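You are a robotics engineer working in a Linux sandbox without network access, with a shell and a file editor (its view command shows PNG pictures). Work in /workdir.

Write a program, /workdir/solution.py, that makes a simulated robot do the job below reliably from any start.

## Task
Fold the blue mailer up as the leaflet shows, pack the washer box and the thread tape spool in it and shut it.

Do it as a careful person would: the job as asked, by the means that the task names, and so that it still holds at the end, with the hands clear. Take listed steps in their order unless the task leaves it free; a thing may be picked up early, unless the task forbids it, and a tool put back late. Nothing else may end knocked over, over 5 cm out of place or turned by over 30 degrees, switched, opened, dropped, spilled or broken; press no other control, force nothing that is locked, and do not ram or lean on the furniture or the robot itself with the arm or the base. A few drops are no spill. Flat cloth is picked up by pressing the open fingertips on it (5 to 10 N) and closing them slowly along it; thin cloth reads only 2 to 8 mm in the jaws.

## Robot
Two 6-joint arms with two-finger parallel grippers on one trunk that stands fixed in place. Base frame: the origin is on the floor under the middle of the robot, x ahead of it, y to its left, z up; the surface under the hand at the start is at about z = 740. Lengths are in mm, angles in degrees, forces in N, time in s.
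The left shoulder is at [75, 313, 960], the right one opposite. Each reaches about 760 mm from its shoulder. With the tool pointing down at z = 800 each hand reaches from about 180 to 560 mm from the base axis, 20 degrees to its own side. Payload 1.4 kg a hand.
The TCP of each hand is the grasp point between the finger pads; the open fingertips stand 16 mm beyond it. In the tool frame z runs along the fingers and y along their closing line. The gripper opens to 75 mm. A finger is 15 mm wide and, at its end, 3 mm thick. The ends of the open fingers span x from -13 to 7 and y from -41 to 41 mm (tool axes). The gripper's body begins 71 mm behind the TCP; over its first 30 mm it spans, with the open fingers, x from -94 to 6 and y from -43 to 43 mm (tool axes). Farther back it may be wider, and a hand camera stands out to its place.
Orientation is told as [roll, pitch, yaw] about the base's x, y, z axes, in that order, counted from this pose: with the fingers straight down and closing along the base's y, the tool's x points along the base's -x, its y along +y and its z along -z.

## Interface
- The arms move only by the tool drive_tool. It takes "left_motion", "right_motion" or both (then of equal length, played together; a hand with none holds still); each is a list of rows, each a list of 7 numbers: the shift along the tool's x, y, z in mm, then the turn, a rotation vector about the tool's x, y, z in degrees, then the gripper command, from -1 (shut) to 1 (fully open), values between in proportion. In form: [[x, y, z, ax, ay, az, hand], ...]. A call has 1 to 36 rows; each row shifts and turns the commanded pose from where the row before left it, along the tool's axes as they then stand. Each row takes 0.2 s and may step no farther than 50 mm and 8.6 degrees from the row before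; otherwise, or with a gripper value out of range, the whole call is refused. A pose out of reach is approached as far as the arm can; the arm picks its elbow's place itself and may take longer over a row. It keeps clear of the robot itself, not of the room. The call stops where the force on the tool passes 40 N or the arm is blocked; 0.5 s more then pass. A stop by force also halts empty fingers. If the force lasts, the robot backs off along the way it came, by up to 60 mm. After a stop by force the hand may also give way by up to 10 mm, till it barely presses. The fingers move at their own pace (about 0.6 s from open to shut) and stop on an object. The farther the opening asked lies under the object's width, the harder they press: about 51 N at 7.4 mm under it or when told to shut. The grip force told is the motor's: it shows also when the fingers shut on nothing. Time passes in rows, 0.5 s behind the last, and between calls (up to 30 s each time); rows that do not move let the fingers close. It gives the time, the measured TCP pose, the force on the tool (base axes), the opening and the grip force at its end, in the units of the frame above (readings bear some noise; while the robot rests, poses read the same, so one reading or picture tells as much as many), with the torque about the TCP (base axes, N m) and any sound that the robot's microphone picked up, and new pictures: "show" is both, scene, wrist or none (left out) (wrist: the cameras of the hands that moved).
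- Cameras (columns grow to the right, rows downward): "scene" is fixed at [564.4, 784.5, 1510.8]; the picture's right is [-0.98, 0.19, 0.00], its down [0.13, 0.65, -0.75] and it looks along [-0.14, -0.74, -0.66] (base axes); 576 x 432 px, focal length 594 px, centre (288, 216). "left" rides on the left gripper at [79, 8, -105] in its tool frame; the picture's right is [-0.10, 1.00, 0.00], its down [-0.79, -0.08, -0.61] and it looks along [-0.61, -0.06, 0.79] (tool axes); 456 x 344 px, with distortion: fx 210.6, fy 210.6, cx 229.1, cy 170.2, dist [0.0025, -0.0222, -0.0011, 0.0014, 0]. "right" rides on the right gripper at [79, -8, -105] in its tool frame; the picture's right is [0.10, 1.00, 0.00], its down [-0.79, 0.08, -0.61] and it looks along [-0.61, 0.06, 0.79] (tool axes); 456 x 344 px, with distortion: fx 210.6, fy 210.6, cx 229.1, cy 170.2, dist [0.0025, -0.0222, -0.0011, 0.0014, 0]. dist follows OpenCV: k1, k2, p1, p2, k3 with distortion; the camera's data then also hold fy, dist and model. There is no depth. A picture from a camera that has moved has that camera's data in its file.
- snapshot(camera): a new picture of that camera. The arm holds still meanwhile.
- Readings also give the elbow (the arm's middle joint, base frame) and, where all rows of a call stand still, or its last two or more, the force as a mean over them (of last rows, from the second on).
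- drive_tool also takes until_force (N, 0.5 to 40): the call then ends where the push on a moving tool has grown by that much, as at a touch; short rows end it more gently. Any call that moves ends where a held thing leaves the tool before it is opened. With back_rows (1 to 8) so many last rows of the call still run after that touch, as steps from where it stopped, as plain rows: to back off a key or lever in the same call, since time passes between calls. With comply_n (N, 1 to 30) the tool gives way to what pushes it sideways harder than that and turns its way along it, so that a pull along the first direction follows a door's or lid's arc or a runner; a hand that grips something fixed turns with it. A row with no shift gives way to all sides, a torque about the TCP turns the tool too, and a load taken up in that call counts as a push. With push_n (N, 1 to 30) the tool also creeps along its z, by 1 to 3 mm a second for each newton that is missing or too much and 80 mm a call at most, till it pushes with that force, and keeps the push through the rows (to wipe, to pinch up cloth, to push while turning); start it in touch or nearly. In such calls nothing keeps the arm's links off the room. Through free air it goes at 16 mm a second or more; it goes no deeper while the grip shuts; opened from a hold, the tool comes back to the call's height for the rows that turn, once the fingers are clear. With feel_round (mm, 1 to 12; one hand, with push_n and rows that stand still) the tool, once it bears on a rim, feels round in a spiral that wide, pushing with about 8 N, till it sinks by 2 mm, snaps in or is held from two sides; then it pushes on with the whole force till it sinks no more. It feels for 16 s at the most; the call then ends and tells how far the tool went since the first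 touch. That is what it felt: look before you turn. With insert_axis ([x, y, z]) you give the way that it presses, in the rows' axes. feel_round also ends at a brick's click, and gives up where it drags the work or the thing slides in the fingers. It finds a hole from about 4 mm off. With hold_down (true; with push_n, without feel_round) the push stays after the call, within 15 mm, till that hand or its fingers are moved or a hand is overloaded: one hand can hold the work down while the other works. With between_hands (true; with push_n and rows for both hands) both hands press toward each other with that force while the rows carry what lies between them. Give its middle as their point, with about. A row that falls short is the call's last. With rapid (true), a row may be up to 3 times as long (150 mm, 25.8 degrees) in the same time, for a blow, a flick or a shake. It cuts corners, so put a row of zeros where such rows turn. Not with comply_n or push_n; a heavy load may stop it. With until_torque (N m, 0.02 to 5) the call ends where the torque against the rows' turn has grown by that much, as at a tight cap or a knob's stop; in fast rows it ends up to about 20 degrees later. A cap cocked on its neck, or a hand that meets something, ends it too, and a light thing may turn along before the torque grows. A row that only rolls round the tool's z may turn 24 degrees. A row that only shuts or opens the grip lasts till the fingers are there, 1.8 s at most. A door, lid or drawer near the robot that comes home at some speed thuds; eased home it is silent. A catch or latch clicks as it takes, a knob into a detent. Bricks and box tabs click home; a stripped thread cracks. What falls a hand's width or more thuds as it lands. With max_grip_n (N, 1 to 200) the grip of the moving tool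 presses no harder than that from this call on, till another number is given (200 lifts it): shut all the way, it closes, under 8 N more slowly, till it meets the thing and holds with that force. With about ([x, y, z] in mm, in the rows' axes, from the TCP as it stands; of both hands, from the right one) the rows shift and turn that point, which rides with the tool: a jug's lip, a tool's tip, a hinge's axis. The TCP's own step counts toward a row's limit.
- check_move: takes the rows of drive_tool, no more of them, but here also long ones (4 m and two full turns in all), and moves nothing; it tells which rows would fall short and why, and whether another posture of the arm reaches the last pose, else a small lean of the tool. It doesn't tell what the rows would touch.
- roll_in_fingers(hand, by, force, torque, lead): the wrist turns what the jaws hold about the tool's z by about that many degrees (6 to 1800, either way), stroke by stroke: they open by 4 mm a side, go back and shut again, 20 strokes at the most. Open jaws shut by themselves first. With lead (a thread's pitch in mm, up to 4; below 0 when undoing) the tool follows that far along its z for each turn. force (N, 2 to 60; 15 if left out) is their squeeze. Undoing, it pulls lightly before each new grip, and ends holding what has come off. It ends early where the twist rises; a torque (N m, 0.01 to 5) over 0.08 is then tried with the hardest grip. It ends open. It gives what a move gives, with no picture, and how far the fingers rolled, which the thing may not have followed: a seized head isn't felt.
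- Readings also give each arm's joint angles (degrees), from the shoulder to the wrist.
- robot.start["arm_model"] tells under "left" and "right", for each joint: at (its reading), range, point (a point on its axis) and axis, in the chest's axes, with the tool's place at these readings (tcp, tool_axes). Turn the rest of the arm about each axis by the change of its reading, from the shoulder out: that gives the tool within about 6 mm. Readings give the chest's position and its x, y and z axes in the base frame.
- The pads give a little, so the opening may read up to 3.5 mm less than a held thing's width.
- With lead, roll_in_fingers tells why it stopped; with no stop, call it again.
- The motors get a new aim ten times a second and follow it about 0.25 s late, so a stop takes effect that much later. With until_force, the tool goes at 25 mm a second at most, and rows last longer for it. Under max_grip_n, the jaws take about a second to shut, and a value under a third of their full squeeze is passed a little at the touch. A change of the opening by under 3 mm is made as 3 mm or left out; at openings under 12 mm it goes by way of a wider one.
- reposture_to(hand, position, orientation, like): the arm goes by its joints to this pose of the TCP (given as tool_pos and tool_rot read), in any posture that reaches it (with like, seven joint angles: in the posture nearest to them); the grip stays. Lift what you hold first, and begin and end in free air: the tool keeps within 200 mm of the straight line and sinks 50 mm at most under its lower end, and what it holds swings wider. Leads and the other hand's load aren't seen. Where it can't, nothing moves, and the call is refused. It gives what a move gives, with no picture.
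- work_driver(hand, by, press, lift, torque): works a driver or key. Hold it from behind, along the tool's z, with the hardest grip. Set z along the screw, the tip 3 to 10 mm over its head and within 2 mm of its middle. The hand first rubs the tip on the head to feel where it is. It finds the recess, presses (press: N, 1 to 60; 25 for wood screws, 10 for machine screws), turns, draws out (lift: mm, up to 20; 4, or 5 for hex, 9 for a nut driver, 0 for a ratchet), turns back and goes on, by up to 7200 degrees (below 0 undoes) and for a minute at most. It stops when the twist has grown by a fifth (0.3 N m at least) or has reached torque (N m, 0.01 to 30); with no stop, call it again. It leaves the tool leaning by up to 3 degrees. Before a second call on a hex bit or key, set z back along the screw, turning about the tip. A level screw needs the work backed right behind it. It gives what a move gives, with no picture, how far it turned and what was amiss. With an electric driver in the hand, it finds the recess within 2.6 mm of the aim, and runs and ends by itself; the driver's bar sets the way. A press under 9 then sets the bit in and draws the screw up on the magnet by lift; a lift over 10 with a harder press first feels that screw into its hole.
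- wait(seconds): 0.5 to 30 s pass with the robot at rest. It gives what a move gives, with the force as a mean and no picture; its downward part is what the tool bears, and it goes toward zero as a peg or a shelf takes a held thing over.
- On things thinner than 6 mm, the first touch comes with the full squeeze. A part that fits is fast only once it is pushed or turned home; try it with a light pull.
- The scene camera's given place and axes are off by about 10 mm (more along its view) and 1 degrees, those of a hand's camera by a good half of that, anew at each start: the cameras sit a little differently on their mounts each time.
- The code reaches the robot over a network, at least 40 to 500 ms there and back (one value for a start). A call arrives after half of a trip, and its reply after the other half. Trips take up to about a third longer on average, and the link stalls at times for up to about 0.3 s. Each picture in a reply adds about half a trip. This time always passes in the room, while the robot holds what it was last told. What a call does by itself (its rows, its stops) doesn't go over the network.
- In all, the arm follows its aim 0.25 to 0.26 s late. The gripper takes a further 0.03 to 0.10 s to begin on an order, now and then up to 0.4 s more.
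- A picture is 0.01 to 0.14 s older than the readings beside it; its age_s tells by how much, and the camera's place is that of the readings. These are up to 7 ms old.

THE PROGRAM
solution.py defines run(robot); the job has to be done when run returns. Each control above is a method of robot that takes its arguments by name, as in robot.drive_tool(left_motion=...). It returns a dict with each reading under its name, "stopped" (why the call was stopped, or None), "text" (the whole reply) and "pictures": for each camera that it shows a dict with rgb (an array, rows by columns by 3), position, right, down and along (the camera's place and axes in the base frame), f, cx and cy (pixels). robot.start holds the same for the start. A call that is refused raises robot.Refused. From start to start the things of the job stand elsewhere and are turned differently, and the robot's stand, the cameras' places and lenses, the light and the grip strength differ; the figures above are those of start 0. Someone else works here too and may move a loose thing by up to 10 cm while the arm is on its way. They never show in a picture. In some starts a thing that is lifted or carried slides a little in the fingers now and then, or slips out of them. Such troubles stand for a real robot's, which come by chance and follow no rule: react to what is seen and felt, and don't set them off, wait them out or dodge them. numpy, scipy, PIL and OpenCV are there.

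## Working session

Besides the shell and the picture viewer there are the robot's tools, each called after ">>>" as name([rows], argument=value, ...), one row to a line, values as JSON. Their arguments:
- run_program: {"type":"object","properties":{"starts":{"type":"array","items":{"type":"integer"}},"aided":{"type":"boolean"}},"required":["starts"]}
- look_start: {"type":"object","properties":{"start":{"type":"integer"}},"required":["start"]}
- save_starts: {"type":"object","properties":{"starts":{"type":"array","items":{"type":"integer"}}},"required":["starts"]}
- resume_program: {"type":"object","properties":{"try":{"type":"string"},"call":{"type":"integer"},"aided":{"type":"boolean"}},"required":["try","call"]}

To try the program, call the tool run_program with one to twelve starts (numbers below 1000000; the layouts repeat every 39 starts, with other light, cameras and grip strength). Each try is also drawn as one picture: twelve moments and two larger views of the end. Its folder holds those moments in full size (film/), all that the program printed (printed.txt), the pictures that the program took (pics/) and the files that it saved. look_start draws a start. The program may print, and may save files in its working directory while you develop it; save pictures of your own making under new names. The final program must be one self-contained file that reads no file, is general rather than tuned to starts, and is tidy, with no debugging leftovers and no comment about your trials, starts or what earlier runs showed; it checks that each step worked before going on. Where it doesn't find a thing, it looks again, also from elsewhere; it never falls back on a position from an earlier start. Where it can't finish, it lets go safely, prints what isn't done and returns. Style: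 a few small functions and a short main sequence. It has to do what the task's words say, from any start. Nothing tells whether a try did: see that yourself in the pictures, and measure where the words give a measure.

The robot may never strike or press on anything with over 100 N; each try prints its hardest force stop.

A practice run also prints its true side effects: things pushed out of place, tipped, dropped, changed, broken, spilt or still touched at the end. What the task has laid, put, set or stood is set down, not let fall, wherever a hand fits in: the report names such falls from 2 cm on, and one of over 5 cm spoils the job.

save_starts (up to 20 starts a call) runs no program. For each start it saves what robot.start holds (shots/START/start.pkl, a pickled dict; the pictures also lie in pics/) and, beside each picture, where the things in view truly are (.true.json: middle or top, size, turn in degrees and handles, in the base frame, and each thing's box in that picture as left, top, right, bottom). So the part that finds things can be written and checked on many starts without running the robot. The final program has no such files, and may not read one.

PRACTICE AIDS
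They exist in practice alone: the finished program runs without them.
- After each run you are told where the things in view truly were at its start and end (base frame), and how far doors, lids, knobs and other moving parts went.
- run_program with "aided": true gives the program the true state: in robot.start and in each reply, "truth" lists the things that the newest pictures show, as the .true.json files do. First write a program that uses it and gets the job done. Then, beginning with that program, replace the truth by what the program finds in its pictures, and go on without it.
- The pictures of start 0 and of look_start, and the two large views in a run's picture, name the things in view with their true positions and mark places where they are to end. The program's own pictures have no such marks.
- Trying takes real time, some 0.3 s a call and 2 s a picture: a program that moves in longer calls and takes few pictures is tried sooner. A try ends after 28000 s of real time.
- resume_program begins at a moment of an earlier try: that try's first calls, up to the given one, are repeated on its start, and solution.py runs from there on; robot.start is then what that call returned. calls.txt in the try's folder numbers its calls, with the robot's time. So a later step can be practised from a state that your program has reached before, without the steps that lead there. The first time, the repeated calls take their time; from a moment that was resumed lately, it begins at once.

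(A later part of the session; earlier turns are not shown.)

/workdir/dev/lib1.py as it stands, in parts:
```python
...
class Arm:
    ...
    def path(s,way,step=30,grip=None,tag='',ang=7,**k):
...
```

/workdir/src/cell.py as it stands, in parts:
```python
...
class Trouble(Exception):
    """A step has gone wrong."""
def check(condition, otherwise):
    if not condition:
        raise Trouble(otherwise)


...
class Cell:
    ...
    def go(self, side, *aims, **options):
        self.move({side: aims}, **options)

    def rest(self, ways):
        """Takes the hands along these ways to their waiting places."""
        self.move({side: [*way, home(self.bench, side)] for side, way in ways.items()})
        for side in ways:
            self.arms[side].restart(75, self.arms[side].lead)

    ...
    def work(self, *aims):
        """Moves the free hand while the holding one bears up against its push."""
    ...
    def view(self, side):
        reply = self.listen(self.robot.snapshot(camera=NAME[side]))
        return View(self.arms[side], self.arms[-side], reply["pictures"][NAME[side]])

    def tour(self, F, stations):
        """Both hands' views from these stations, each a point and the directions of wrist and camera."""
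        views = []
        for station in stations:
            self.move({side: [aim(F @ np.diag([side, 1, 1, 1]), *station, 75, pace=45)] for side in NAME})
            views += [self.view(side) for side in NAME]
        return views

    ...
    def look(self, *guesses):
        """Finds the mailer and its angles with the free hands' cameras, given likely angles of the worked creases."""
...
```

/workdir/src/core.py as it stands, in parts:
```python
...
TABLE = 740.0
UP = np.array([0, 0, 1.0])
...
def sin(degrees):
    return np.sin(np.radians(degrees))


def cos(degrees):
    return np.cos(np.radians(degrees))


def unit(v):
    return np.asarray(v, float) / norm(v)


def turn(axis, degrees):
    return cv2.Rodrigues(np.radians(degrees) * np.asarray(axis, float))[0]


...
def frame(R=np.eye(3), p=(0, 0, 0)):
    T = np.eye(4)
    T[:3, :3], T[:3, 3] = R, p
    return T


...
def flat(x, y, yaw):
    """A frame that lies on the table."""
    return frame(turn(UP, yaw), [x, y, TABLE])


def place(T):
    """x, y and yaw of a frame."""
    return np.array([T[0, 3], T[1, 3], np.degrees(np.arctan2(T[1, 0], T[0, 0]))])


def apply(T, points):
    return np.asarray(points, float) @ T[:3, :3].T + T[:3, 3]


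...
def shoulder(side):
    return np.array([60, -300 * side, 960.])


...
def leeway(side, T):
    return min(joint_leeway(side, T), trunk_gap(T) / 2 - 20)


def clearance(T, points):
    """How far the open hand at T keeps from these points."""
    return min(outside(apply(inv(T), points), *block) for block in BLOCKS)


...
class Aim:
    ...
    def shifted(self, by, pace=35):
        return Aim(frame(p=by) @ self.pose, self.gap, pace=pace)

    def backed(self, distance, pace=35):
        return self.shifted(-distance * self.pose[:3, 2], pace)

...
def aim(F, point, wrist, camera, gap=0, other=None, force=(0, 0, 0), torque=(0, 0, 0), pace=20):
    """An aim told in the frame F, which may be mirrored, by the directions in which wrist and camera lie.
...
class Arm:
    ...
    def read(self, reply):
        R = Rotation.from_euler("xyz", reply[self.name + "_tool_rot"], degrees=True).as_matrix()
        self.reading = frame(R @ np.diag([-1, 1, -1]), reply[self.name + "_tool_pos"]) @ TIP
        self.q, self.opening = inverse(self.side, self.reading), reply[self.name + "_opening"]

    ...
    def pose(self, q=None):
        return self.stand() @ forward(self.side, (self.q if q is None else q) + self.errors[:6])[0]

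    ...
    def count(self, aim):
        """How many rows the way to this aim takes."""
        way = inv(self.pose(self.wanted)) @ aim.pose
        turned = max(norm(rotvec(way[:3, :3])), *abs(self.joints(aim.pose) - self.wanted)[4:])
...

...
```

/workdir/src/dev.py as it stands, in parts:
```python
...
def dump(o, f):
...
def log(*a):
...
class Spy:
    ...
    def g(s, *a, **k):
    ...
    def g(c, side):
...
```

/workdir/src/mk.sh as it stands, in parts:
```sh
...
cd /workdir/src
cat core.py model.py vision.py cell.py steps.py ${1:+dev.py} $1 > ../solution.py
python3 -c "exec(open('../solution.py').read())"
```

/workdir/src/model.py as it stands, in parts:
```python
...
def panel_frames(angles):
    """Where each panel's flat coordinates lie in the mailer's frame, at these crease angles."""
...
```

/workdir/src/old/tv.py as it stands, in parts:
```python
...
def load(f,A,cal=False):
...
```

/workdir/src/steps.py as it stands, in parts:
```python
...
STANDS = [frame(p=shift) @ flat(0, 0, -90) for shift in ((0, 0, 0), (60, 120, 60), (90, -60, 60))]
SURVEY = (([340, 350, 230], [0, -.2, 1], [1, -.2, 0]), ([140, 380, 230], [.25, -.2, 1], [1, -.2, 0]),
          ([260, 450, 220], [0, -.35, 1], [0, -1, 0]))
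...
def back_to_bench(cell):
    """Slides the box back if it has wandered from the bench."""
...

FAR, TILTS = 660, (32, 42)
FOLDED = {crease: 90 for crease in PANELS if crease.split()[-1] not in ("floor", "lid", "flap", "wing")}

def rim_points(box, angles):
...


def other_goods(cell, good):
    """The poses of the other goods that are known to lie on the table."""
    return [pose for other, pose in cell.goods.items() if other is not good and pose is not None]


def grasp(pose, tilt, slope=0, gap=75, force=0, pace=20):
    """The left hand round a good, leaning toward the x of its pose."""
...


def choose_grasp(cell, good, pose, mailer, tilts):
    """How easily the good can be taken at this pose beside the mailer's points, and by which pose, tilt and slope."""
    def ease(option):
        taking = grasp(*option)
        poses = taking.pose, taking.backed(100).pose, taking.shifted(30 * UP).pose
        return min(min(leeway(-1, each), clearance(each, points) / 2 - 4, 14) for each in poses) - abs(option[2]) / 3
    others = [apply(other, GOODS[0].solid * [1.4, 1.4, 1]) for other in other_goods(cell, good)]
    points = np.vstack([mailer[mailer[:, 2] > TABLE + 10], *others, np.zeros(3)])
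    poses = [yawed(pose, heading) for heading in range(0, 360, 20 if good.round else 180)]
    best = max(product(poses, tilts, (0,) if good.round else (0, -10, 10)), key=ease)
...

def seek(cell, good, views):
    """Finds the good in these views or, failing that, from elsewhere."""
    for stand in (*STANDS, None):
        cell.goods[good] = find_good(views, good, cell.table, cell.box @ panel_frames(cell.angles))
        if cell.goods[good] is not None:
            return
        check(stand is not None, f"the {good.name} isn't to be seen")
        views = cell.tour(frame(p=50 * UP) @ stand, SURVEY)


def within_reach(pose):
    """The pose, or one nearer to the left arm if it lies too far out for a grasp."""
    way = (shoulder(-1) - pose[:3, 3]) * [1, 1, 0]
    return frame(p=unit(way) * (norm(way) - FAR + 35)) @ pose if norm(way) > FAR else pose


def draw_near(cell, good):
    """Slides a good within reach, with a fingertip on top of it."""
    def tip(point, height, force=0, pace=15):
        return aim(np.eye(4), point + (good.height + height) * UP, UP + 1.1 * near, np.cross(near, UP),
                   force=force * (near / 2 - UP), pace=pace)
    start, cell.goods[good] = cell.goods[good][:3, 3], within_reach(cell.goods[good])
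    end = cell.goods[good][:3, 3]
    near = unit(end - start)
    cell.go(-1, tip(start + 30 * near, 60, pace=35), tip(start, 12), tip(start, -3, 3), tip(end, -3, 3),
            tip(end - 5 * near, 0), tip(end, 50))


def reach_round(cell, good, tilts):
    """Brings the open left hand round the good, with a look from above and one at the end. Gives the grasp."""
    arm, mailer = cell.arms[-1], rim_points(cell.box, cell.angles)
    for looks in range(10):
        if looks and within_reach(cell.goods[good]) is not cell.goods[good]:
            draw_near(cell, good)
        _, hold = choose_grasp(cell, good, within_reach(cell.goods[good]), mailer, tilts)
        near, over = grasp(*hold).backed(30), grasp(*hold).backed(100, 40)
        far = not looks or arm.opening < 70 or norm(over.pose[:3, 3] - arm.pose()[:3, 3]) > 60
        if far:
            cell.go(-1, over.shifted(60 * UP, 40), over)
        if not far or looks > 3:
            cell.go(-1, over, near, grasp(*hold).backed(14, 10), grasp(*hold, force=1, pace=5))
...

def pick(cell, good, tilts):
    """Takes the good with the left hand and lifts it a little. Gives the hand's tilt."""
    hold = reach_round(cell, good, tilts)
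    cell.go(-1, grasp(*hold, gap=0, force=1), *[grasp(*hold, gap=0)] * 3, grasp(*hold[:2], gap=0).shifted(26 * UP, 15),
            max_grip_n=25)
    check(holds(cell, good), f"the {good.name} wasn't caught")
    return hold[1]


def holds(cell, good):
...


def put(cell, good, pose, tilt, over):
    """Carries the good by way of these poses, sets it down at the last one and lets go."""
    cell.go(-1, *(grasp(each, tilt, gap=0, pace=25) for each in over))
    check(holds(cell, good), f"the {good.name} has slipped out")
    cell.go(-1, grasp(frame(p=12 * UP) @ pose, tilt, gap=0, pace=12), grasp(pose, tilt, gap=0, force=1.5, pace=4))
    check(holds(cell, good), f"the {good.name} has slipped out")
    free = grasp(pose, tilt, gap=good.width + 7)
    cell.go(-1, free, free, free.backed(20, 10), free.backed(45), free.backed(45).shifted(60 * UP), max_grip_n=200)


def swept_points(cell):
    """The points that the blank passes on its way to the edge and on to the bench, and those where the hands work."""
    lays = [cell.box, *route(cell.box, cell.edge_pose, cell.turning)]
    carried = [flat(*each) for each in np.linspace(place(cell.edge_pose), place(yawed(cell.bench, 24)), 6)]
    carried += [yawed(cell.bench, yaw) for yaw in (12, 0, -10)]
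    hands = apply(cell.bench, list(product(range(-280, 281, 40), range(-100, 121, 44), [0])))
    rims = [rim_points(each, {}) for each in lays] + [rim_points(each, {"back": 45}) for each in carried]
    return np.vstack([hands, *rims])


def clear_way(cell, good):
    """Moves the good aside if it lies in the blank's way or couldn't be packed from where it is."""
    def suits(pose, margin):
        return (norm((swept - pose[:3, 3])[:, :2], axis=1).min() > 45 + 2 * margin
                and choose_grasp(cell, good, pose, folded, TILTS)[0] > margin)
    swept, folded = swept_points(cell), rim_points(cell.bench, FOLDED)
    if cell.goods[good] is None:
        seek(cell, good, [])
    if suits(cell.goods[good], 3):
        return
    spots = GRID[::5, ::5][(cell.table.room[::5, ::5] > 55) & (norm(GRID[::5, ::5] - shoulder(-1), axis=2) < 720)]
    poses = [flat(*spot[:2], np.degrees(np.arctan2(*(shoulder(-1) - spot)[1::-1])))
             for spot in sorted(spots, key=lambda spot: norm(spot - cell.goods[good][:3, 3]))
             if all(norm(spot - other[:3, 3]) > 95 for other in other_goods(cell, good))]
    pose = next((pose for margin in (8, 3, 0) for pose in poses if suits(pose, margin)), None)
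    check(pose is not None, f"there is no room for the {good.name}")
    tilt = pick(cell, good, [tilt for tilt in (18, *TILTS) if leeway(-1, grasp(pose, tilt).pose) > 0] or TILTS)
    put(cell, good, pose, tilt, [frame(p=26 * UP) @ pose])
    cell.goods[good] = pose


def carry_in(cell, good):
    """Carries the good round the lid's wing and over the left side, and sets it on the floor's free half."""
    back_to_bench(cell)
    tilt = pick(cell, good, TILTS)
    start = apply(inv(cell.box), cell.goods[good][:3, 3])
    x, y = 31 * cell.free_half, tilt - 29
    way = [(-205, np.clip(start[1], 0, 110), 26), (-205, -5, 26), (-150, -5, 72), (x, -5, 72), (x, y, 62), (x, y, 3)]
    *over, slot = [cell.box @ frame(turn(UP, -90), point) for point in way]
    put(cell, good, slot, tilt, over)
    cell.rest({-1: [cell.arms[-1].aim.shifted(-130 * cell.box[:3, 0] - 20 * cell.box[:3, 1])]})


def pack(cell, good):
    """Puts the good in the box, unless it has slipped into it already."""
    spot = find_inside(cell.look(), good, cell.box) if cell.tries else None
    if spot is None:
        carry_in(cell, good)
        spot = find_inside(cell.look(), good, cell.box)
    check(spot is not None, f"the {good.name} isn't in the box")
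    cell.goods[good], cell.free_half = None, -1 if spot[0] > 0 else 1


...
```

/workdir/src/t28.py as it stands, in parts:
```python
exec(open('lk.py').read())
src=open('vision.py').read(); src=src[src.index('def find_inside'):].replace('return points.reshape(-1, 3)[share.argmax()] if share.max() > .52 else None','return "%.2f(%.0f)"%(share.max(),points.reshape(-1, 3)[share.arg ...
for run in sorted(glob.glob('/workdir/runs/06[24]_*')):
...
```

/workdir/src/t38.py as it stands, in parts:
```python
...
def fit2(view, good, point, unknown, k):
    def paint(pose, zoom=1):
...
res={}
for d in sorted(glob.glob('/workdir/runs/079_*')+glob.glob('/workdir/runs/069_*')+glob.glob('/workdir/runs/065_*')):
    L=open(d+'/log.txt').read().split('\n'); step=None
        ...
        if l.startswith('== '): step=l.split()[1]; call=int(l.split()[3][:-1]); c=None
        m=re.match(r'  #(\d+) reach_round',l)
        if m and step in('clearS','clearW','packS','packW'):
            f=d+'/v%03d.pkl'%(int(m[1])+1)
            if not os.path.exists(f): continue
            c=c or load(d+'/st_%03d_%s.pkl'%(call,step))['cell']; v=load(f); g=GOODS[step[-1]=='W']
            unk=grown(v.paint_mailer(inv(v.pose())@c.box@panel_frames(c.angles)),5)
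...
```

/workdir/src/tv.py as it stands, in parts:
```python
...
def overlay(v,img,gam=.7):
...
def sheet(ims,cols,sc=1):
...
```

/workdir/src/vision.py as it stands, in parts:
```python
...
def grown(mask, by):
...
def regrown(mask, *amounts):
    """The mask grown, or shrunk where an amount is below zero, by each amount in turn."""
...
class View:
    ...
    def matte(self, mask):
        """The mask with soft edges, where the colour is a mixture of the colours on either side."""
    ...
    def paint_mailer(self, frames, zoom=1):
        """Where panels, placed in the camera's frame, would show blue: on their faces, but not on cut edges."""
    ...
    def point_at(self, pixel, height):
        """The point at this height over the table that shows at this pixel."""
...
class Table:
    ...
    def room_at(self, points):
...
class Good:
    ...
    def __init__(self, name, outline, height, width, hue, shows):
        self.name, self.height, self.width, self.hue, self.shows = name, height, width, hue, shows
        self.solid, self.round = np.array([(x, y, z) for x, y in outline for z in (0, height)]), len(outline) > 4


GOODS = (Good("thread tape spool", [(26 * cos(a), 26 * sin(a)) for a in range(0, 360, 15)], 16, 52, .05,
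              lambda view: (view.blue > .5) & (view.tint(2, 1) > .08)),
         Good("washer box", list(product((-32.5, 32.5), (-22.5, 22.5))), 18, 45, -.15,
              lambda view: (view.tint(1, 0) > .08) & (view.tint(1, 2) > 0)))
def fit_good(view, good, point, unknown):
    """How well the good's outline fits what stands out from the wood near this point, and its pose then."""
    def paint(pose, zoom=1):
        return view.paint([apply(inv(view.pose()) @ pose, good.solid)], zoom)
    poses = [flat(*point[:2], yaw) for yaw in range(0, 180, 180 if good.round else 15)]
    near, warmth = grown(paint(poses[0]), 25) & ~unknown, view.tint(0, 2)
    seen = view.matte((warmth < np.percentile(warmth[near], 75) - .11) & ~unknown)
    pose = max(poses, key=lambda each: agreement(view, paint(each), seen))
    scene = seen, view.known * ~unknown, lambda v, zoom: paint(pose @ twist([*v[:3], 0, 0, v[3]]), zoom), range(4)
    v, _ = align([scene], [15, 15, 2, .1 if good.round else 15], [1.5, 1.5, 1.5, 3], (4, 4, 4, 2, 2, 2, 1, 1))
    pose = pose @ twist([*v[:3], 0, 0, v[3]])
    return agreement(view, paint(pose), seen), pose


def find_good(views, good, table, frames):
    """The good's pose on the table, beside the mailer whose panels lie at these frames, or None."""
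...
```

```bash
cd /workdir/src; cat > t39.py <<'E'
exec(open('tv.py').read())
S={}
for f in sorted(glob.glob('/workdir/runs/0[6-7]*_start*/st_*_clearS.pkl')):
    S[int(f.split('start')[1].split('/')[0])%39]=f
np.set_printoptions(precision=0)
for k in sorted(S):
    d=os.path.dirname(S[k]); c=load(S[k])['cell']; g=glob.glob(d+'/st_*_slide.pkl')
    c2=load(g[0])['cell'] if g else None
    def rel(c): return [None if p is None else np.r_[apply(inv(c.bench),p[:3,3])[:2],norm((p[:3,3]-shoulder(-1))[:2])] for p in c.goods.values()]
    print(k,d[-12:],'bench',place(c.bench),'edge %.0f %.0f'%(np.degrees(np.arctan2(*c.table.inward[1::-1])),c.table.edge),*rel(c),'->',*(rel(c2) if c2 else []))
pickle.dump(S,open('/workdir/tmp/S.pkl','wb'))
E
python3 t39.py
```

```text
0 079_start234 bench [400.   0. -90.] edge -45 152 [-99. 221. 597.] [-233.  159.  503.] -> [-120.  260.  626.] [-260.  180.  522.]
1 079_start235 bench [400.   0. -90.] edge -45 156 [-70. 210. 596.] [-190.  175.  527.] -> [-200.  280.  628.] [-260.  180.  522.]
2 079_start236 bench [400.  60. -84.] edge -45 104 [-40. 185. 550.] [-147.  117.  449.] -> [-112.  273.  608.] [-200.  202.  520.]
3 079_start237 bench [400.   0. -90.] edge -45 116 [-171.  263.  616.] [-253.  176.  519.] -> [-200.  260.  608.] [-300.  200.  540.]
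4 079_start238 bench [400. -76. -98.] edge -45 256 [-93. 259. 687.] [-213.  162.  561.] -> [-274.  266.  655.] [-167.  220.  628.]
5 079_start239 bench [400.  60. -84.] edge -44 112 [ -6. 112. 503.] [-94.  72. 425.] -> [-70. 289. 636.] [-200.  202.  520.]
6 079_start240 bench [400.  16. -88.] edge -45 112 [-28. 108. 514.] [-148.   97.  453.] -> [-116.  283.  640.] [-239.  187.  522.]
7 079_start241 bench [400.   0. -90.] edge -45 156 [-117.  264.  631.] [-156.  155.  515.] -> [-117.  264.  631.] [-220.  220.  566.]
8 079_start242 bench [400.   0. -90.] edge -44 208 [ -6. 212. 626.] [-103.  151.  528.] -> [-100.  260.  632.] [-200.  200.  549.]
9 079_start243 bench [400.   0. -90.] edge -44 116 [-187.  228.  579.] [-298.  166.  506.] -> [-187.  228.  579.] [-300.  180.  520.]
10 079_start244 bench [400.  32. -87.] edge -45 108 [-80. 194. 558.] [-208.  127.  458.] -> [-153.  269.  608.] [-218.  192.  522.]
11 079_start245 bench [400. -12. -91.] edge -44 216 [ 10. 158. 594.] [-77. 123. 522.] ->
12 /069_start12 bench [400.   0. -90.] edge -45 104 [-100.  117.  499.] [-101.   20.  412.] -> [-240.  200.  543.] [-140.  280.  640.]
13 /062_start13 bench [400.   0. -90.] edge -44 112 [-84. 152. 538.] [-165.   55.  417.] -> [-220.  240.  585.] [-340.  200.  541.]
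14 /065_start14 bench [400.   0. -90.] edge -46 100 [-48. 120. 525.] [-167.   80.  441.] -> [-200.  260.  608.] [-300.  220.  560.]
15 /065_start15 bench [400.  -4. -90.] edge -45 204 [ -9. 133. 558.] [-71.  68. 470.] -> [-126.  259.  626.] [-226.  218.  566.]
16 /065_start16 bench [400.   0. -90.] edge -45 164 [-25. 194. 601.] [-110.   75.  456.] -> [-160.  280.  636.] [-260.  240.  581.]
17 /065_start17 bench [400.   0. -90.] edge -44 160 [-83. 129. 517.] [-155.   88.  452.] -> [-200.  240.  589.] [-320.  220.  560.]
18 /062_start57 bench [400. -16. -92.] edge -45 212 [-98. 262. 645.] [-206.  175.  533.] -> [-224.  294.  648.] [-344.  291.  640.]
19 /065_start19 bench [400. -92. -99.] edge -46 264 [-179.  243.  660.] [-173.  123.  545.] -> [-179.  243.  660.] [-264.  180.  582.]
20 /065_start20 bench [400. -24. -92.] edge -44 224 [-52. 233. 640.] [-169.  175.  547.] -> [-216.  271.  632.] [-335.  266.  620.]
21 /065_start21 bench [400.  44. -86.] edge -45 112 [-87. 153. 510.] [-175.   96.  429.] -> [-157.  253.  585.] [-280.  222.  541.]
23 /065_start23 bench [400.   0. -90.] edge -46 148 [-90. 241. 618.] [-187.  159.  512.] -> [-160.  260.  616.] [-280.  220.  560.]
24 /065_start24 bench [400.   0. -90.] edge -45 164 [  2. 129. 558.] [-123.   70.  446.] -> [-160.  280.  636.] [-280.  220.  560.]
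25 /065_start25 bench [400.   0. -90.] edge -45 112 [-117.  182.  553.] [-255.  120.  462.] -> [-200.  260.  608.] [-300.  220.  560.]
26 /065_start26 bench [400.   0. -90.] edge -44 100 [-148.  227.  587.] [-241.  124.  468.] -> [-220.  280.  625.] [-280.  200.  540.]
27 /065_start27 bench [400.   0. -90.] edge -46 112 [-48. 110. 516.] [-161.   20.  386.] -> [-120.  260.  626.] [-200.  200.  549.]
28 /069_start28 bench [400.   0. -90.] edge -45 108 [-30.  83. 502.] [-85.  17. 416.] -> [-140.  280.  640.] [-260.  180.  522.]
29 /062_start29 bench [400. -76. -98.] edge -44 260 [-79. 221. 657.] [-156.  154.  568.] -> [-192.  257.  658.] [-263.  187.  577.]
30 /069_start30 bench [400.   0. -90.] edge -45 156 [-177.  282.  634.] [-251.  219.  561.] -> [-177.  282.  634.] [-251.  219.  561.]
31 /069_start31 bench [400. -20. -92.] edge -45 216 [  8. 207. 641.] [-112.   93.  485.] -> [-109.  256.  639.] [-207.  193.  553.]
32 /069_start32 bench [400.   0. -90.] edge -45 164 [-72. 210. 595.] [-154.  106.  469.] -> [-140.  280.  640.] [-240.  220.  563.]
33 /072_start72 bench [400.   0. -90.] edge 0 256 [-404.   18.  373.] None -> [-404.   18.  373.] [-575.   80.  502.]
34 /069_start34 bench [400. -16. -92.] edge -45 212 [-26. 148. 571.] [-65.  31. 450.] -> [-103.  257.  639.] [-202.  194.  553.]
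35 /069_start35 bench [400.   0. -90.] edge -46 104 [-76. 147. 536.] [-120.   22.  405.] -> [-160.  300.  655.] [-260.  200.  541.]
36 /062_start36 bench [400.   0. -90.] edge -46 104 [-136.  234.  597.] [-194.   89.  442.] -> [-200.  280.  628.] [-300.  220.  560.]
37 /069_start37 bench [400.   0. -90.] edge -45 116 [-32.  88. 505.] [-72. -21. 393.] -> [-120.  280.  646.] [-220.  200.  546.]
38 /069_start38 bench [400.   0. -90.] edge -45 164 [-32. 190. 594.] [-135.   84.  455.] -> [-140.  280.  640.] [-240.  220.  563.]
```

```bash
cd /workdir/runs; grep -l draw_near */log.txt; for f in $(grep -l draw_near */log.txt | tail -3); do grep -B2 -A3 draw_near $f | cut -c1-120; echo; done; for d in 079_start{234,236,240,241,242} 065_start{15,27} 069_start{31,34,37}; do echo $d $(sed -n '/== packS/,/== packW/p' $d/log.txt | grep -A1 "LOOK" | cut -c1-75 | tail -2) $(grep -B3 "== packS" $d/log.txt | grep true | cut -c1-40); done
```

```text
049_start4/log.txt
050_start4/log.txt
057_start29/log.txt
057_start4/log.txt
062_start29/log.txt
062_start43/log.txt
064_start3/log.txt
065_start19/log.txt
072_start4/log.txt
079_start238/log.txt
== packS (call 121)
  #124 reach_round:1266 t408 l p[-191.  177.   83.] e[ 0.1 -0.5  2.3] o75.0
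  #126 draw_near:1252 t415 l p[-192.  208.   65.] e[-1.6  1.  -0.6] o0.0
  #127 reach_round:1266 t418 l p[-239.  166.   85.] e[ 0.9 -0.7  5.1] o75.0
  #129 reach_round:1268 t421 l p[-192.  216.    6.] e[-1.2 -2.2  0.1] o75.0
  #131 pick:1280 t425 l p[-191.  219.   33.] e[-0.7  0.6  1.1] o50.3

== clearS (call 7)
  #10 reach_round:1284 t15 l p[ 245. -215.   82.] e[0.7 0.  1.2] o74.9
  #12 draw_near:1270 t21 l p[ 180. -232.   63.] e[ 0.3 -2.  -2.5] o0.0
  #13 reach_round:1284 t25 l p[ 242. -205.   80.] e[ 1.8  3.8 -0.1] o74.9
  #15 reach_round:1286 t27 l p[ 181. -237.   10.] e[5.1 1.3 3.8] o74.9
  #17 pick:1298 t30 l p[ 181. -235.   21.] e[  5.    3.5 -10.8] o51.1

== clearS (call 7)
  #10 reach_round:1354 t16 l p[ 245. -213.   83.] e[ 0.7 -1.   3. ] o74.9
  #12 draw_near:1340 t22 l p[ 182. -229.   63.] e[ 2.1 -1.2 -3.4] o0.0
  #13 reach_round:1354 t26 l p[ 240. -207.   82.] e[-0.5  0.2  1.6] o74.9
  #15 reach_round:1356 t28 l p[ 178. -237.    8.] e[2.6 0.1 2.2] o74.9
  #17 pick:1368 t31 l p[ 178. -237.   23.] e[ 2.4  0.5 -8.8] o51.1

079_start234 LOOK 136 pack:1436 cpu 2.0 est [397.8 -7.5 -88.8] front=89 back=88 Ro=92 true [401.0, -11.0, 741.0] -90.0 t0 front=90? back=90? Ro=90 Rt=93 true [402.0, -6.0, 741.0] -91.0
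079_start236 LOOK 143 pack:1436 cpu 1.7 est [403.3 62.8 -84.9] front=88 back=88 Ro=92 true [409.0, 58.0, 741.0] -86.0 t0 front=89? back=90? Ro=90 Rt=93 R true [407.0, 58.0, 741.0] -85.0
079_start240 LOOK 150 pack:1436 cpu 1.9 est [394.7 10.7 -87.7] front=89 back=88 lid=4 true [388.0, 10.0, 741.0] -88.0 t0 front=90? back=90? Ro=90 Rt=93 R true [388.0, 13.0, 741.0] -89.0
079_start241 LOOK 133 pack:1436 cpu 1.5 est [398.4 -2.1 -89.3] front=89 back=88 Ro=92 true [399.0, -7.0, 741.0] -90.0 t0 front=90? back=90? Ro=90 Rt=93 R true [399.0, -4.0, 741.0] -91.0
079_start242 LOOK 155 pack:1436 cpu 1.5 est [395.2 -3.1 -91. ] front=89 back=87 lid=3 true [397.0, -11.0, 741.0] -92.0 t0 front=90? back=89? Ro=90 Rt=93 true [397.0, -9.0, 741.0] -92.0
065_start15 LOOK 144 pack:1348 cpu 1.1 est [401.8 0.7 -89.4] front=88 back=88 Ro=92 true [409.0, 2.0, 741.0] -90.0 t0 front=89? back=90? Ro=90 Rt=93 Ri true [408.0, 3.0, 741.0] -90.0 t
065_start27 LOOK 143 pack:1348 cpu 1.4 est [393.1 -2.1 -90.9] front=89 back=88 Ro=92 true [391.0, 7.0, 741.0] -90.0 t0 front=90? back=90? Ro=90 Rt=93 Ri true [391.0, 8.0, 741.0] -90.0 t
069_start31 LOOK 140 pack:1365 cpu 1.4 est [399.7 -21.3 -91.7] front=89 back=88 Ro=92 true [389.0, -21.0, 741.0] -92.0 t0 front=89? back=90? Ro=90 Rt=93 true [388.0, -19.0, 741.0] -92.0
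069_start34 LOOK 143 pack:1365 cpu 1.3 est [400.3 -21.3 -90.5] front=88 back=88 Ro=92 true [399.0, -22.0, 741.0] -91.0 t0 front=90? back=90? Ro=90 Rt=93 true [400.0, -18.0, 741.0] -92.0
069_start37 LOOK 145 pack:1365 cpu 1.2 est [393.6 -5.1 -90.9] front=89 back=88 Ro=92 true [389.0, 3.0, 741.0] -91.0 t0 front=90? back=90? Ro=90 Rt=93 Ri true [388.0, 4.0, 741.0] -91.0 t
```

```bash
cd /workdir/src; cat > t40.py <<'E'
exec(open('t38.py').read().split('res={}')[0])
ims=[]
for d in sorted(glob.glob('/workdir/runs/079_*')+glob.glob('/workdir/runs/069_*')+glob.glob('/workdir/runs/065_*')):
    if d.endswith('245'): continue
    L=open(d+'/log.txt').read().split('\n'); step=None
    for l in L:
        if l.startswith('== '): step=l.split()[1]; call=int(l.split()[3][:-1]); c=None
        m=re.match(r'  #(\d+) reach_round',l)
        if m and step in('clearW','packW'):
            f=d+'/v%03d.pkl'%(int(m[1])+1)
            if not os.path.exists(f): continue
            v=load(f)
            if v.pose()[2,3]<830: continue
            c=c or load(d+'/st_%03d_%s.pkl'%(call,step))['cell']; g=GOODS[step[-1]=='W']
            unk=grown(v.paint_mailer(inv(v.pose())@c.box@panel_frames(c.angles)),5)
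            col=grown(g.shows(v)*v.known*~unk,2); _,_,st,mid=cv2.connectedComponentsWithStats(np.uint8(col))
            B=[(a,v.point_at(mm,g.height-4)) for a,mm in zip(st[1:,4],mid[1:])]
            B=[b for b in B if 500<b[0]*(norm(b[1]-v.pose()[:3,3])/v.K[0,0])**2<9000 and c.table.room_at(b[1])>8]
            if B:
                fit,po=fit2(v,g,max(B,key=lambda b:b[0])[1],unk,6)
                if fit>.78: continue
                im=overlay(v,v.paint([apply(inv(v.pose())@po,g.solid)]),1)
            else: im=v.rgb[...,::-1].copy(); fit=0
            im=im[:200].copy(); cv2.putText(im,'%s %s %.2f'%(d[-11:],m[1],fit),(5,190),0,.6,(0,0,255),2); ims.append(im)
sheet(ims[:24],4,.75); print(len(ims))
E
python3 t40.py
```

```text
16
```

View /workdir/tmp/a.png

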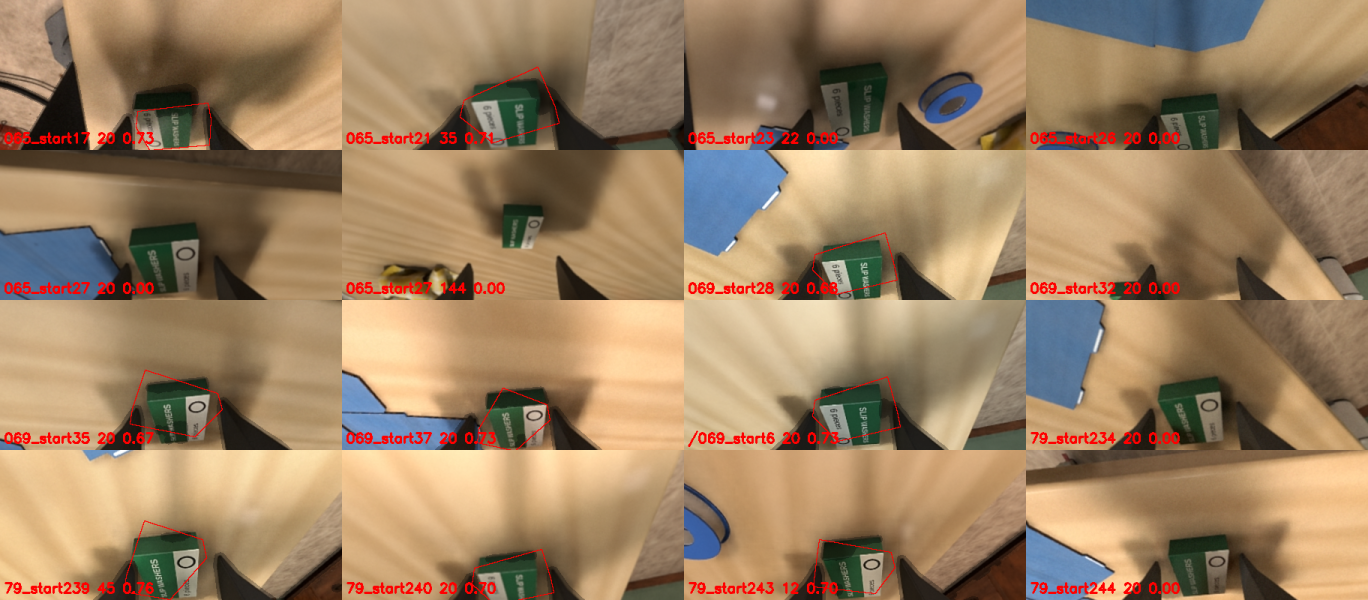

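```bash
cd /workdir/src; mkdir -p ../tmp/bak79; cp core.py model.py vision.py cell.py steps.py ../tmp/bak79/; python3 - <<'E'
s=open('steps.py').read()
def rep(a,b):
    global s
    assert s.count(a)==1,(s.count(a),a); s=s.replace(a,b)
rep("FAR, TILTS = 660, (32, 42)\n","TILTS = (32, 42)\n")
rep('''    """The poses of the other goods that are known to lie on the table."""
    return [pose for other, pose in cell.goods.items() if other is not good and pose is not None]
''','''    """The points of each other good that is known to lie on the table."""
    return [apply(pose, other.solid) for other, pose in cell.goods.items() if other is not good and pose is not None]
''')
rep('''        return min(min(leeway(-1, each), clearance(each, points) / 2 - 4, 14) for each in poses) - abs(option[2]) / 3
    others = [apply(other, GOODS[0].solid * [1.4, 1.4, 1]) for other in other_goods(cell, good)]
    points = np.vstack([mailer[mailer[:, 2] > TABLE + 10], *others, np.zeros(3)])
''','''        reach, room = min(leeway(-1, each) for each in poses), min(clearance(each, points) for each in poses)
        return min(reach, 3 * reach, room / 2 - 4, 14) - abs(option[2]) / 3
    points = np.vstack([mailer[mailer[:, 2] > TABLE + 10], *other_goods(cell, good), np.zeros(3)])
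''')
a=s.index('def seek('); b=s.index('def pick(')
s=s[:a]+'''def seek(cell, good, views):
    """Finds the good in these views or, failing that, from elsewhere. Notes the other good too if it shows."""
    for stand in (*STANDS, None):
        found = {each: find_good(views, each, cell.table, cell.box @ panel_frames(cell.angles)) for each in GOODS}
        cell.goods.update({each: pose for each, pose in found.items() if pose is not None})
        if found[good] is not None:
            return
        check(stand is not None, f"the {good.name} isn't to be seen")
        cell.go(-1, cell.arms[-1].aim.shifted(max(TABLE + 200 - cell.arms[-1].pose()[2, 3], 0) * UP))
        views = cell.tour(frame(p=50 * UP) @ stand, SURVEY)
        cell.rest({1: []})


def toward_left_arm(point):
    return unit((shoulder(-1) - point) * [1, 1, 0])


def within_reach(cell, good, mailer, tilts):
    """The good's pose if it can be taken there, or else the best one on its way to the left arm."""
    def ease(way):
        return min(choose_grasp(cell, good, frame(p=way * near) @ pose, mailer, tilts)[0], 6) - way / 20
    pose = cell.goods[good]
    near = toward_left_arm(pose[:3, 3])
    if ease(0) > 1:
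        return pose
    ways = [way for way in range(30, 181, 30) if cell.table.room_at(pose[:3, 3] + way * near) > 40]
    return frame(p=max([0, *ways], key=ease) * near) @ pose


def draw_near(cell, good, pose):
    """Slides the good to this pose, with a fingertip on top of it."""
    def tip(point, height, force=0, pace=15):
        return aim(np.eye(4), point + (good.height + height) * UP, UP + 1.1 * near, np.cross(near, UP),
                   force=force * (near / 2 - UP), pace=pace)
    start, end = cell.goods[good][:3, 3], pose[:3, 3]
    near, cell.goods[good] = toward_left_arm(start), pose
    cell.go(-1, tip(start + 30 * near, 60, pace=35), tip(start, 12), tip(start, -3, 3), tip(end, -3, 3),
            tip(end - 5 * near, 0), tip(end, 50))


def reach_round(cell, good, tilts):
    """Brings the open left hand round the good, with a look from above and one at the end. Gives the grasp."""
    arm, mailer = cell.arms[-1], rim_points(cell.box, cell.angles)
    for looks in range(10):
        pose = within_reach(cell, good, mailer, tilts)
        if looks and norm(pose - cell.goods[good]) > 1:
            draw_near(cell, good, pose)
        _, hold = choose_grasp(cell, good, pose, mailer, tilts)
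        near, over = grasp(*hold).backed(30), grasp(*hold).backed(100, 40)
        far = not looks or arm.opening < 70 or norm(over.pose[:3, 3] - arm.pose()[:3, 3]) > 60
        if far:
            cell.go(-1, over.shifted(60 * UP, 40), over)
        if not far or looks > 3:
            cell.go(-1, over, near, grasp(*hold).backed(14, 10), grasp(*hold, force=1, pace=5))
            seen = find_good([cell.view(-1)], good, cell.table, cell.box @ panel_frames(cell.angles))
            if seen is None or norm(seen[:3, 3] - hold[0][:3, 3]) < 12:
                return hold
            cell.go(-1, near, over)
        seek(cell, good, [cell.view(-1)])
    raise Trouble(f"the hand can't get round the {good.name}")


'''+s[b:]
a=s.index('def put('); b=s.index('def swept_points(')
s=s[:a]+'''def carry(cell, good, tilt, *poses):
    cell.go(-1, *(grasp(pose, tilt, gap=0, pace=25) for pose in poses))
    check(holds(cell, good), f"the {good.name} has slipped out")


def put(cell, good, tilt, pose):
    """Sets the good down at this pose and lets go."""
    cell.go(-1, grasp(frame(p=12 * UP) @ pose, tilt, gap=0, pace=12), grasp(pose, tilt, gap=0, force=1.5, pace=4))
    check(holds(cell, good), f"the {good.name} has slipped out")
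    free = grasp(pose, tilt, gap=good.width + 7)
    cell.go(-1, free, free, free.backed(20, 10), free.backed(45), free.backed(45).shifted(60 * UP), max_grip_n=200)


'''+s[b:]
rep('''    """The points that the blank passes on its way to the edge and on to the bench, and those where the hands work."""''',
'''    """The points that the blank passes on its way to the edge and on to the bench, those where the hands work,
    and those that will lie behind the lid."""''')
rep('''    return np.vstack([hands, *rims])''','''    return np.vstack([hands, *rims, apply(cell.bench, [[-80, y, 0] for y in range(120, 401, 20)])])''')
rep('''    poses = [flat(*spot[:2], np.degrees(np.arctan2(*(shoulder(-1) - spot)[1::-1])))
             for spot in sorted(spots, key=lambda spot: norm(spot - cell.goods[good][:3, 3]))
             if all(norm(spot - other[:3, 3]) > 95 for other in other_goods(cell, good))]
''','''    poses = [flat(*spot[:2], np.degrees(np.arctan2(*toward_left_arm(spot)[1::-1])))
             for spot in sorted(spots, key=lambda spot: norm(spot - cell.goods[good][:3, 3]))
             if all(norm(spot - other.mean(0)) > 95 for other in other_goods(cell, good))]
''')
rep('''    put(cell, good, pose, tilt, [frame(p=26 * UP) @ pose])
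''','''    carry(cell, good, tilt, frame(p=26 * UP) @ pose)
    put(cell, good, tilt, pose)
''')
a=s.index('def carry_in('); b=s.index('def pack(')
s=s[:a]+'''def carry_in(cell, good):
    """Carries the good round the lid's wing and over the left side, and sets it on the floor's free half."""
    def at(*point):
        return cell.box @ frame(turn(UP, -90), point)
    back_to_bench(cell)
    cell.go(-1, grasp(at(-215, 80, 135), TILTS[0], pace=40))
    tilt = pick(cell, good, TILTS)
    start = apply(inv(cell.box), cell.goods[good][:3, 3])
    carry(cell, good, tilt, at(-205, np.clip(start[1], 0, 110), 26), at(-205, -5, 26))
    cell.look()
    x, y = 31 * cell.free_half, tilt - 29
    carry(cell, good, tilt, at(-150, -5, 72), at(x, -5, 72), at(x, y, 62))
    put(cell, good, tilt, at(x, y, 3))
    cell.rest({-1: [cell.arms[-1].aim.shifted(-130 * cell.box[:3, 0] - 20 * cell.box[:3, 1])]})


'''+s[b:]
open('steps.py','w').write(s)
s=open('vision.py').read()
rep('''    seen = view.matte((warmth < np.percentile(warmth[near], 75) - .11) & ~unknown)
''','''    cool = (warmth < np.percentile(warmth[near], 75) - .11) & ~unknown
    seen = view.matte(cool | regrown(cool * view.known, 6, -6))
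''')
rep("len(outline) > 4","len(outline) > 9")
rep("list(product((-32.5, 32.5), (-22.5, 22.5)))","list(product((-32.5, 0, 32.5), (-22.5, 0, 22.5)))")
open('vision.py','w').write(s)
E
cat > t41.py <<'E'
# offline: parking plan for every layout
exec(open('tv.py').read())
S=pickle.load(open('/workdir/tmp/S.pkl','rb')); np.set_printoptions(precision=0)
def pick(cell,good,tilts):
    m=rim_points(cell.box,cell.angles); p=within_reach(cell,good,m,tilts); e,h=choose_grasp(cell,good,p,m,tilts)
    out.append('%s slide %.0f ease %.0f tilt %d slope %d'%(good.name[0],norm((p-cell.goods[good])[:2,3]),e,h[1],h[2])); return h[1]
def carry(*a): pass
def put(*a): pass
def seek(cell,good,v): cell.goods[good]=cell.bench@frame(p=[-575,80,0])
for k in sorted(S)[int(sys.argv[1])::2]:
    c=load(S[k])['cell']; out=[]; t=time.time()
    for g in GOODS:
        try: clear_way(c,g)
        except Trouble as e: out.append(str(e))
    fo=rim_points(c.bench,FOLDED)
    print(k,out,*[np.r_[apply(inv(c.bench),p[:3,3])[:2],norm((p[:3,3]-shoulder(-1))[:2]),choose_grasp(c,g,p,fo,TILTS)[0],choose_grasp(c,g,p,fo,TILTS)[1][1],c.table.room_at(p[:3,3])] for g,p in c.goods.items()],'%.0fs'%(time.time()-t))
E
(python3 t41.py 0 > ../tmp/o0 &  python3 t41.py 1 > ../tmp/o1; wait); sort -n ../tmp/o0 ../tmp/o1 | sed -E 's/\. +/ /g; s/\[ +/[/g'
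```

```text
0 ['t slide 0 ease 14 tilt 32 slope 0', 'w slide 0 ease 14 tilt 32 slope 0'] [-160 240 597 12 32 158.] [-260 180 522 14 32 75.] 0s
1 ['t slide 0 ease 14 tilt 32 slope 0', 'w slide 0 ease 13 tilt 42 slope 0'] [-200 280 628 6 42 139.] [-260 180 522 14 32 67.] 1s
2 ['t slide 0 ease 14 tilt 32 slope 0', 'w slide 0 ease 14 tilt 32 slope 0'] [-156 238 563 14 32 157.] [-262 188 502 14 32 56.] 0s
3 ['t slide 0 ease 14 tilt 42 slope 0', 'w slide 0 ease 6 tilt 18 slope 10'] [-200 260 608 10 32 142.] [-280 200 540 11 42 110.] 0s
4 ['t slide 30 ease 8 tilt 42 slope 0', 'w slide 0 ease 14 tilt 32 slope 0'] [-274 266 655 5 42 129.] [-204 195 595 10 42 132.] 1s
5 ['t slide 0 ease 14 tilt 18 slope 0', 'w slide 0 ease 14 tilt 18 slope 0'] [-156 238 563 13 42 165.] [-260 208 522 13 42 67.] 0s
6 ['t slide 0 ease 14 tilt 18 slope 0', 'w slide 0 ease 14 tilt 18 slope 0'] [-198 226 566 11 42 158.] [-299 188 520 13 42 73.] 0s
7 ['t slide 0 ease 8 tilt 42 slope 0', 'w slide 0 ease 14 tilt 32 slope 0'] [-160 260 616 8 32 147.] [-240 200 543 12 42 101.] 0s
8 ['t slide 0 ease 12 tilt 42 slope 0', 'w slide 0 ease 11 tilt 42 slope 0'] [-160 240 597 10 32 138.] [-260 280 621 9 42 95.] 0s
9 ['w slide 0 ease 14 tilt 18 slope 0'] [-187 228 579 14 32 162.] [-300 180 520 14 32 91.] 0s
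10 ['t slide 0 ease 14 tilt 32 slope 0', 'w slide 0 ease 14 tilt 18 slope 0'] [-153 269 608 12 32 113.] [-218 192 522 14 32 118.] 0s
11 ['t slide 0 ease 13 tilt 32 slope 0', 'w slide 0 ease 11 tilt 18 slope -10'] [-157 237 602 12 32 155.] [-256 195 543 13 42 56.] 0s
12 ['t slide 0 ease 14 tilt 18 slope 0', 'w slide 0 ease 14 tilt 42 slope 0'] [-240 200 543 14 32 149.] [-160 280 636 13 42 76.] 0s
14 ['t slide 0 ease 14 tilt 32 slope 0', 'w slide 0 ease 14 tilt 18 slope 0'] [-200 260 608 10 32 122.] [-300 220 560 13 42 112.] 0s
16 ['t slide 0 ease 13 tilt 42 slope 0', 'w slide 0 ease 14 tilt 32 slope 0'] [-160 280 636 8 42 125.] [-260 240 581 13 42 104.] 0sTraceback (most recent call last):
  File "/workdir/src/t41.py", line 13, in <module>
    try: clear_way(c,g)
         ~~~~~~~~~^^^^^
  File "<string>", line 600, in clear_way
  File "<string>", line 587, in swept_points
AttributeError: 'Cell' object has no attribute 'turning'
Traceback (most recent call last):
  File "/workdir/src/t41.py", line 13, in <module>
    try: clear_way(c,g)
         ~~~~~~~~~^^^^^
  File "<string>", line 600, in clear_way
  File "<string>", line 587, in swept_points
AttributeError: 'Cell' object has no attribute 'turning'
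```

```bash
cd /workdir/src; sed -i "s/c=load(S\[k\])\['cell'\]; out/c=load(S[k])['cell']; c.edge_pose=choose_edge_pose(c.table); c.bench=choose_bench(c.table); c.turning=choose_turning_place(c.table,c.box,c.edge_pose); c.angles['floor']=0; out/; s/sorted(S)\[int/sorted(S)[13:][int/" t41.py; (python3 t41.py 0 > ../tmp/o0 &  python3 t41.py 1 > ../tmp/o1; wait); sort -n ../tmp/o0 ../tmp/o1 | sed -E 's/\. +/ /g; s/\[ +/[/g; s/slide //g; s/ease //g; s/tilt //g; s/slope //g'
cat > t42.py <<'E'
exec(open('tv.py').read())
c=load('/workdir/runs/079_start245/st_017_clearW.pkl')['cell']; g=GOODS[1]
seek(c,g,[load('/workdir/runs/079_start245/v019.pkl')]); print([place(p) for p in c.goods.values()])
m=rim_points(c.box,c.angles); p=c.goods[g]; near=toward_left_arm(p[:3,3])
for way in range(0,181,30):
    e,h=choose_grasp(c,g,frame(p=way*near)@p,m,(18,32,42)); print(way,round(e,1),place(h[0]),h[1:],c.table.room_at(h[0][:3,3]))
print(place(within_reach(c,g,m,(18,32,42))), place(within_reach(c,g,m,(32,42))))
# ease over distance and yaw for a lone washer box
c.goods[GOODS[0]]=None
for r in (400,450,500,550,600,650):
    print(r,[round(choose_grasp(c,g,flat(60+r*cos(-20),300+r*sin(-20),160+d),m,t)[0]) for t in ((18,32,42),) for d in range(-90,90,15)],[round(choose_grasp(c,g,flat(60+r*cos(-20),300+r*sin(-20),160+d),m,t)[0]) for t in ((32,42),) for d in range(-90,90,15)])
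E
python3 t42.py
```

```text
13 ['t 0 14 42 0', 'w 0 14 18 0'] [-144 286 632 4 42 246.] [-228 190 522 14 32 121.] 0s
14 ['t 0 14 42 0', 'w 0 14 18 0'] [-160 280 636 7 42 78.] [-240 200 543 14 32 138.] 0s
15 ['t 0 11 32 0', 'w 0 14 18 0'] [-146 239 602 7 32 147.] [-246 218 563 10 42 62.] 0s
16 ['t 0 13 42 0', 'w 0 14 18 0'] [-160 240 597 12 32 150.] [-260 180 522 14 32 62.] 0s
17 ['t 0 10 32 0', 'w 0 14 18 0'] [-180 220 573 13 32 157.] [-280 200 540 10 42 76.] 0s
18 ['t 0 14 42 0'] [-224 294 648 10 42 138.] [-206 175 533 14 32 65.] 1s
19 ['w 0 14 32 0'] [-179 243 660 7 42 177.] [-264 180 582 14 42 80.] 0s
20 ['t 0 14 42 0', 'w 0 11 42 0'] [-156 274 646 4 42 148.] [-212 191 553 14 32 84.] 0s
21 ['t 0 13 32 0', 'w 0 14 18 0'] [-157 253 585 14 32 143.] [-261 201 520 14 32 72.] 0s
23 ['t 0 13 42 0', 'w 0 14 18 0'] [-160 260 616 8 32 142.] [-240 200 543 12 42 95.] 0s
24 ['t 0 14 32 0', 'w 0 14 18 0'] [-160 240 597 12 32 157.] [-260 180 522 14 32 70.] 0s
25 ['t 0 14 32 0', 'w 0 10 18 0'] [-220 220 566 10 32 158.] [-320 180 520 13 42 73.] 0s
26 ['t 0 14 32 0', 'w 0 14 18 0'] [-240 280 623 10 42 99.] [-320 180 520 14 32 98.] 0s
27 ['t 0 14 32 0', 'w 0 14 18 0'] [-200 240 589 14 32 164.] [-320 180 520 14 32 59.] 0s
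28 ['t 0 14 18 0', 'w 0 14 18 0'] [-220 220 566 10 32 171.] [-320 180 520 13 42 76.] 0s
29 ['t 0 7 42 0', 'w 0 14 42 0'] [-192 257 658 8 42 166.] [-263 187 577 14 42 67.] 0s
30 [] [-177 282 634 7 42 150.] [-251 219 561 14 32 104.] 0s
31 ['t 0 8 42 0', 'w 0 14 18 0'] [-148 235 607 8 32 151.] [-248 211 566 10 42 67.] 0s
32 ['t 0 14 32 0', 'w 0 14 18 0'] [-160 240 597 12 32 145.] [-260 180 522 14 32 56.] 0s
33 [] [-404 18 373 14 32 118.] [-575 80 502 14 32 107.] 0s
34 ['t 0 14 32 0', 'w 0 14 18 0'] [-143 236 607 10 32 160.] [-241 193 546 14 42 61.] 0s
35 ['t 0 14 42 0', 'w 0 14 18 0'] [-160 280 636 7 42 79.] [-240 200 543 14 32 134.] 0s
36 ['t 0 14 42 0', 'w 0 14 18 0'] [-160 280 636 11 42 252.] [-260 180 522 14 32 112.] 0s
37 ['t 0 14 32 0', 'w 0 14 18 0'] [-180 240 592 11 32 137.] [-280 200 540 13 42 106.] 0s
38 ['t 0 14 42 0', 'w 0 14 18 0'] [-160 240 597 12 32 153.] [-260 180 522 14 32 65.] 0s
[array([649. ,  66.4,   0. ]), array([588.6,  55. ,  61.3])]
0 -12.4 [ 588.6   55.  -118.7] (18, 0) 166.96437
30 2.1 [561.4  67.6  61.3] (18, -10) 145.59999
60 10.7 [534.2  80.2  61.3] (18, -10) 120.700775
90 12.7 [ 507.    92.8 -118.7] (18, 0) 91.15038
120 14.0 [479.7 105.4  61.3] (18, 0) 61.59999
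150 14.0 [452.5 118.1  61.3] (18, 0) 31.1876
180 14.0 [425.3 130.7  61.3] (18, 0) 4.0
[534.2  80.2  61.3] [534.2  80.2  61.3]
400 [14, 14, 14, 14, 14, 14, 14, 14, 14, 14, 14, 14] [10, 14, 14, 14, 14, 14, 14, 14, 14, 14, 14, 14]
450 [14, 14, 14, 14, 14, 14, 14, 14, 14, 14, 14, 14] [12, 14, 14, 14, 14, 14, 14, 14, 14, 14, 14, 14]
500 [11, 14, 14, 14, 14, 14, 14, 14, 14, 14, 14, 14] [9, 14, 14, 14, 14, 14, 14, 14, 14, 14, 14, 14]
550 [10, 11, 14, 14, 14, 14, 14, 14, 14, 14, 14, 11] [3, 11, 14, 14, 14, 14, 14, 14, 14, 14, 14, 11]
600 [-12, -12, 11, 14, 14, 14, 14, 14, 14, 14, 11, -12] [-16, -12, 11, 14, 14, 14, 14, 14, 14, 14, 11, -12]
650 [-12, -12, -12, 3, 9, 11, 12, 11, 9, 3, -12, -12] [-14, -12, -12, 3, 9, 11, 12, 11, 9, 3, -12, -12]
```

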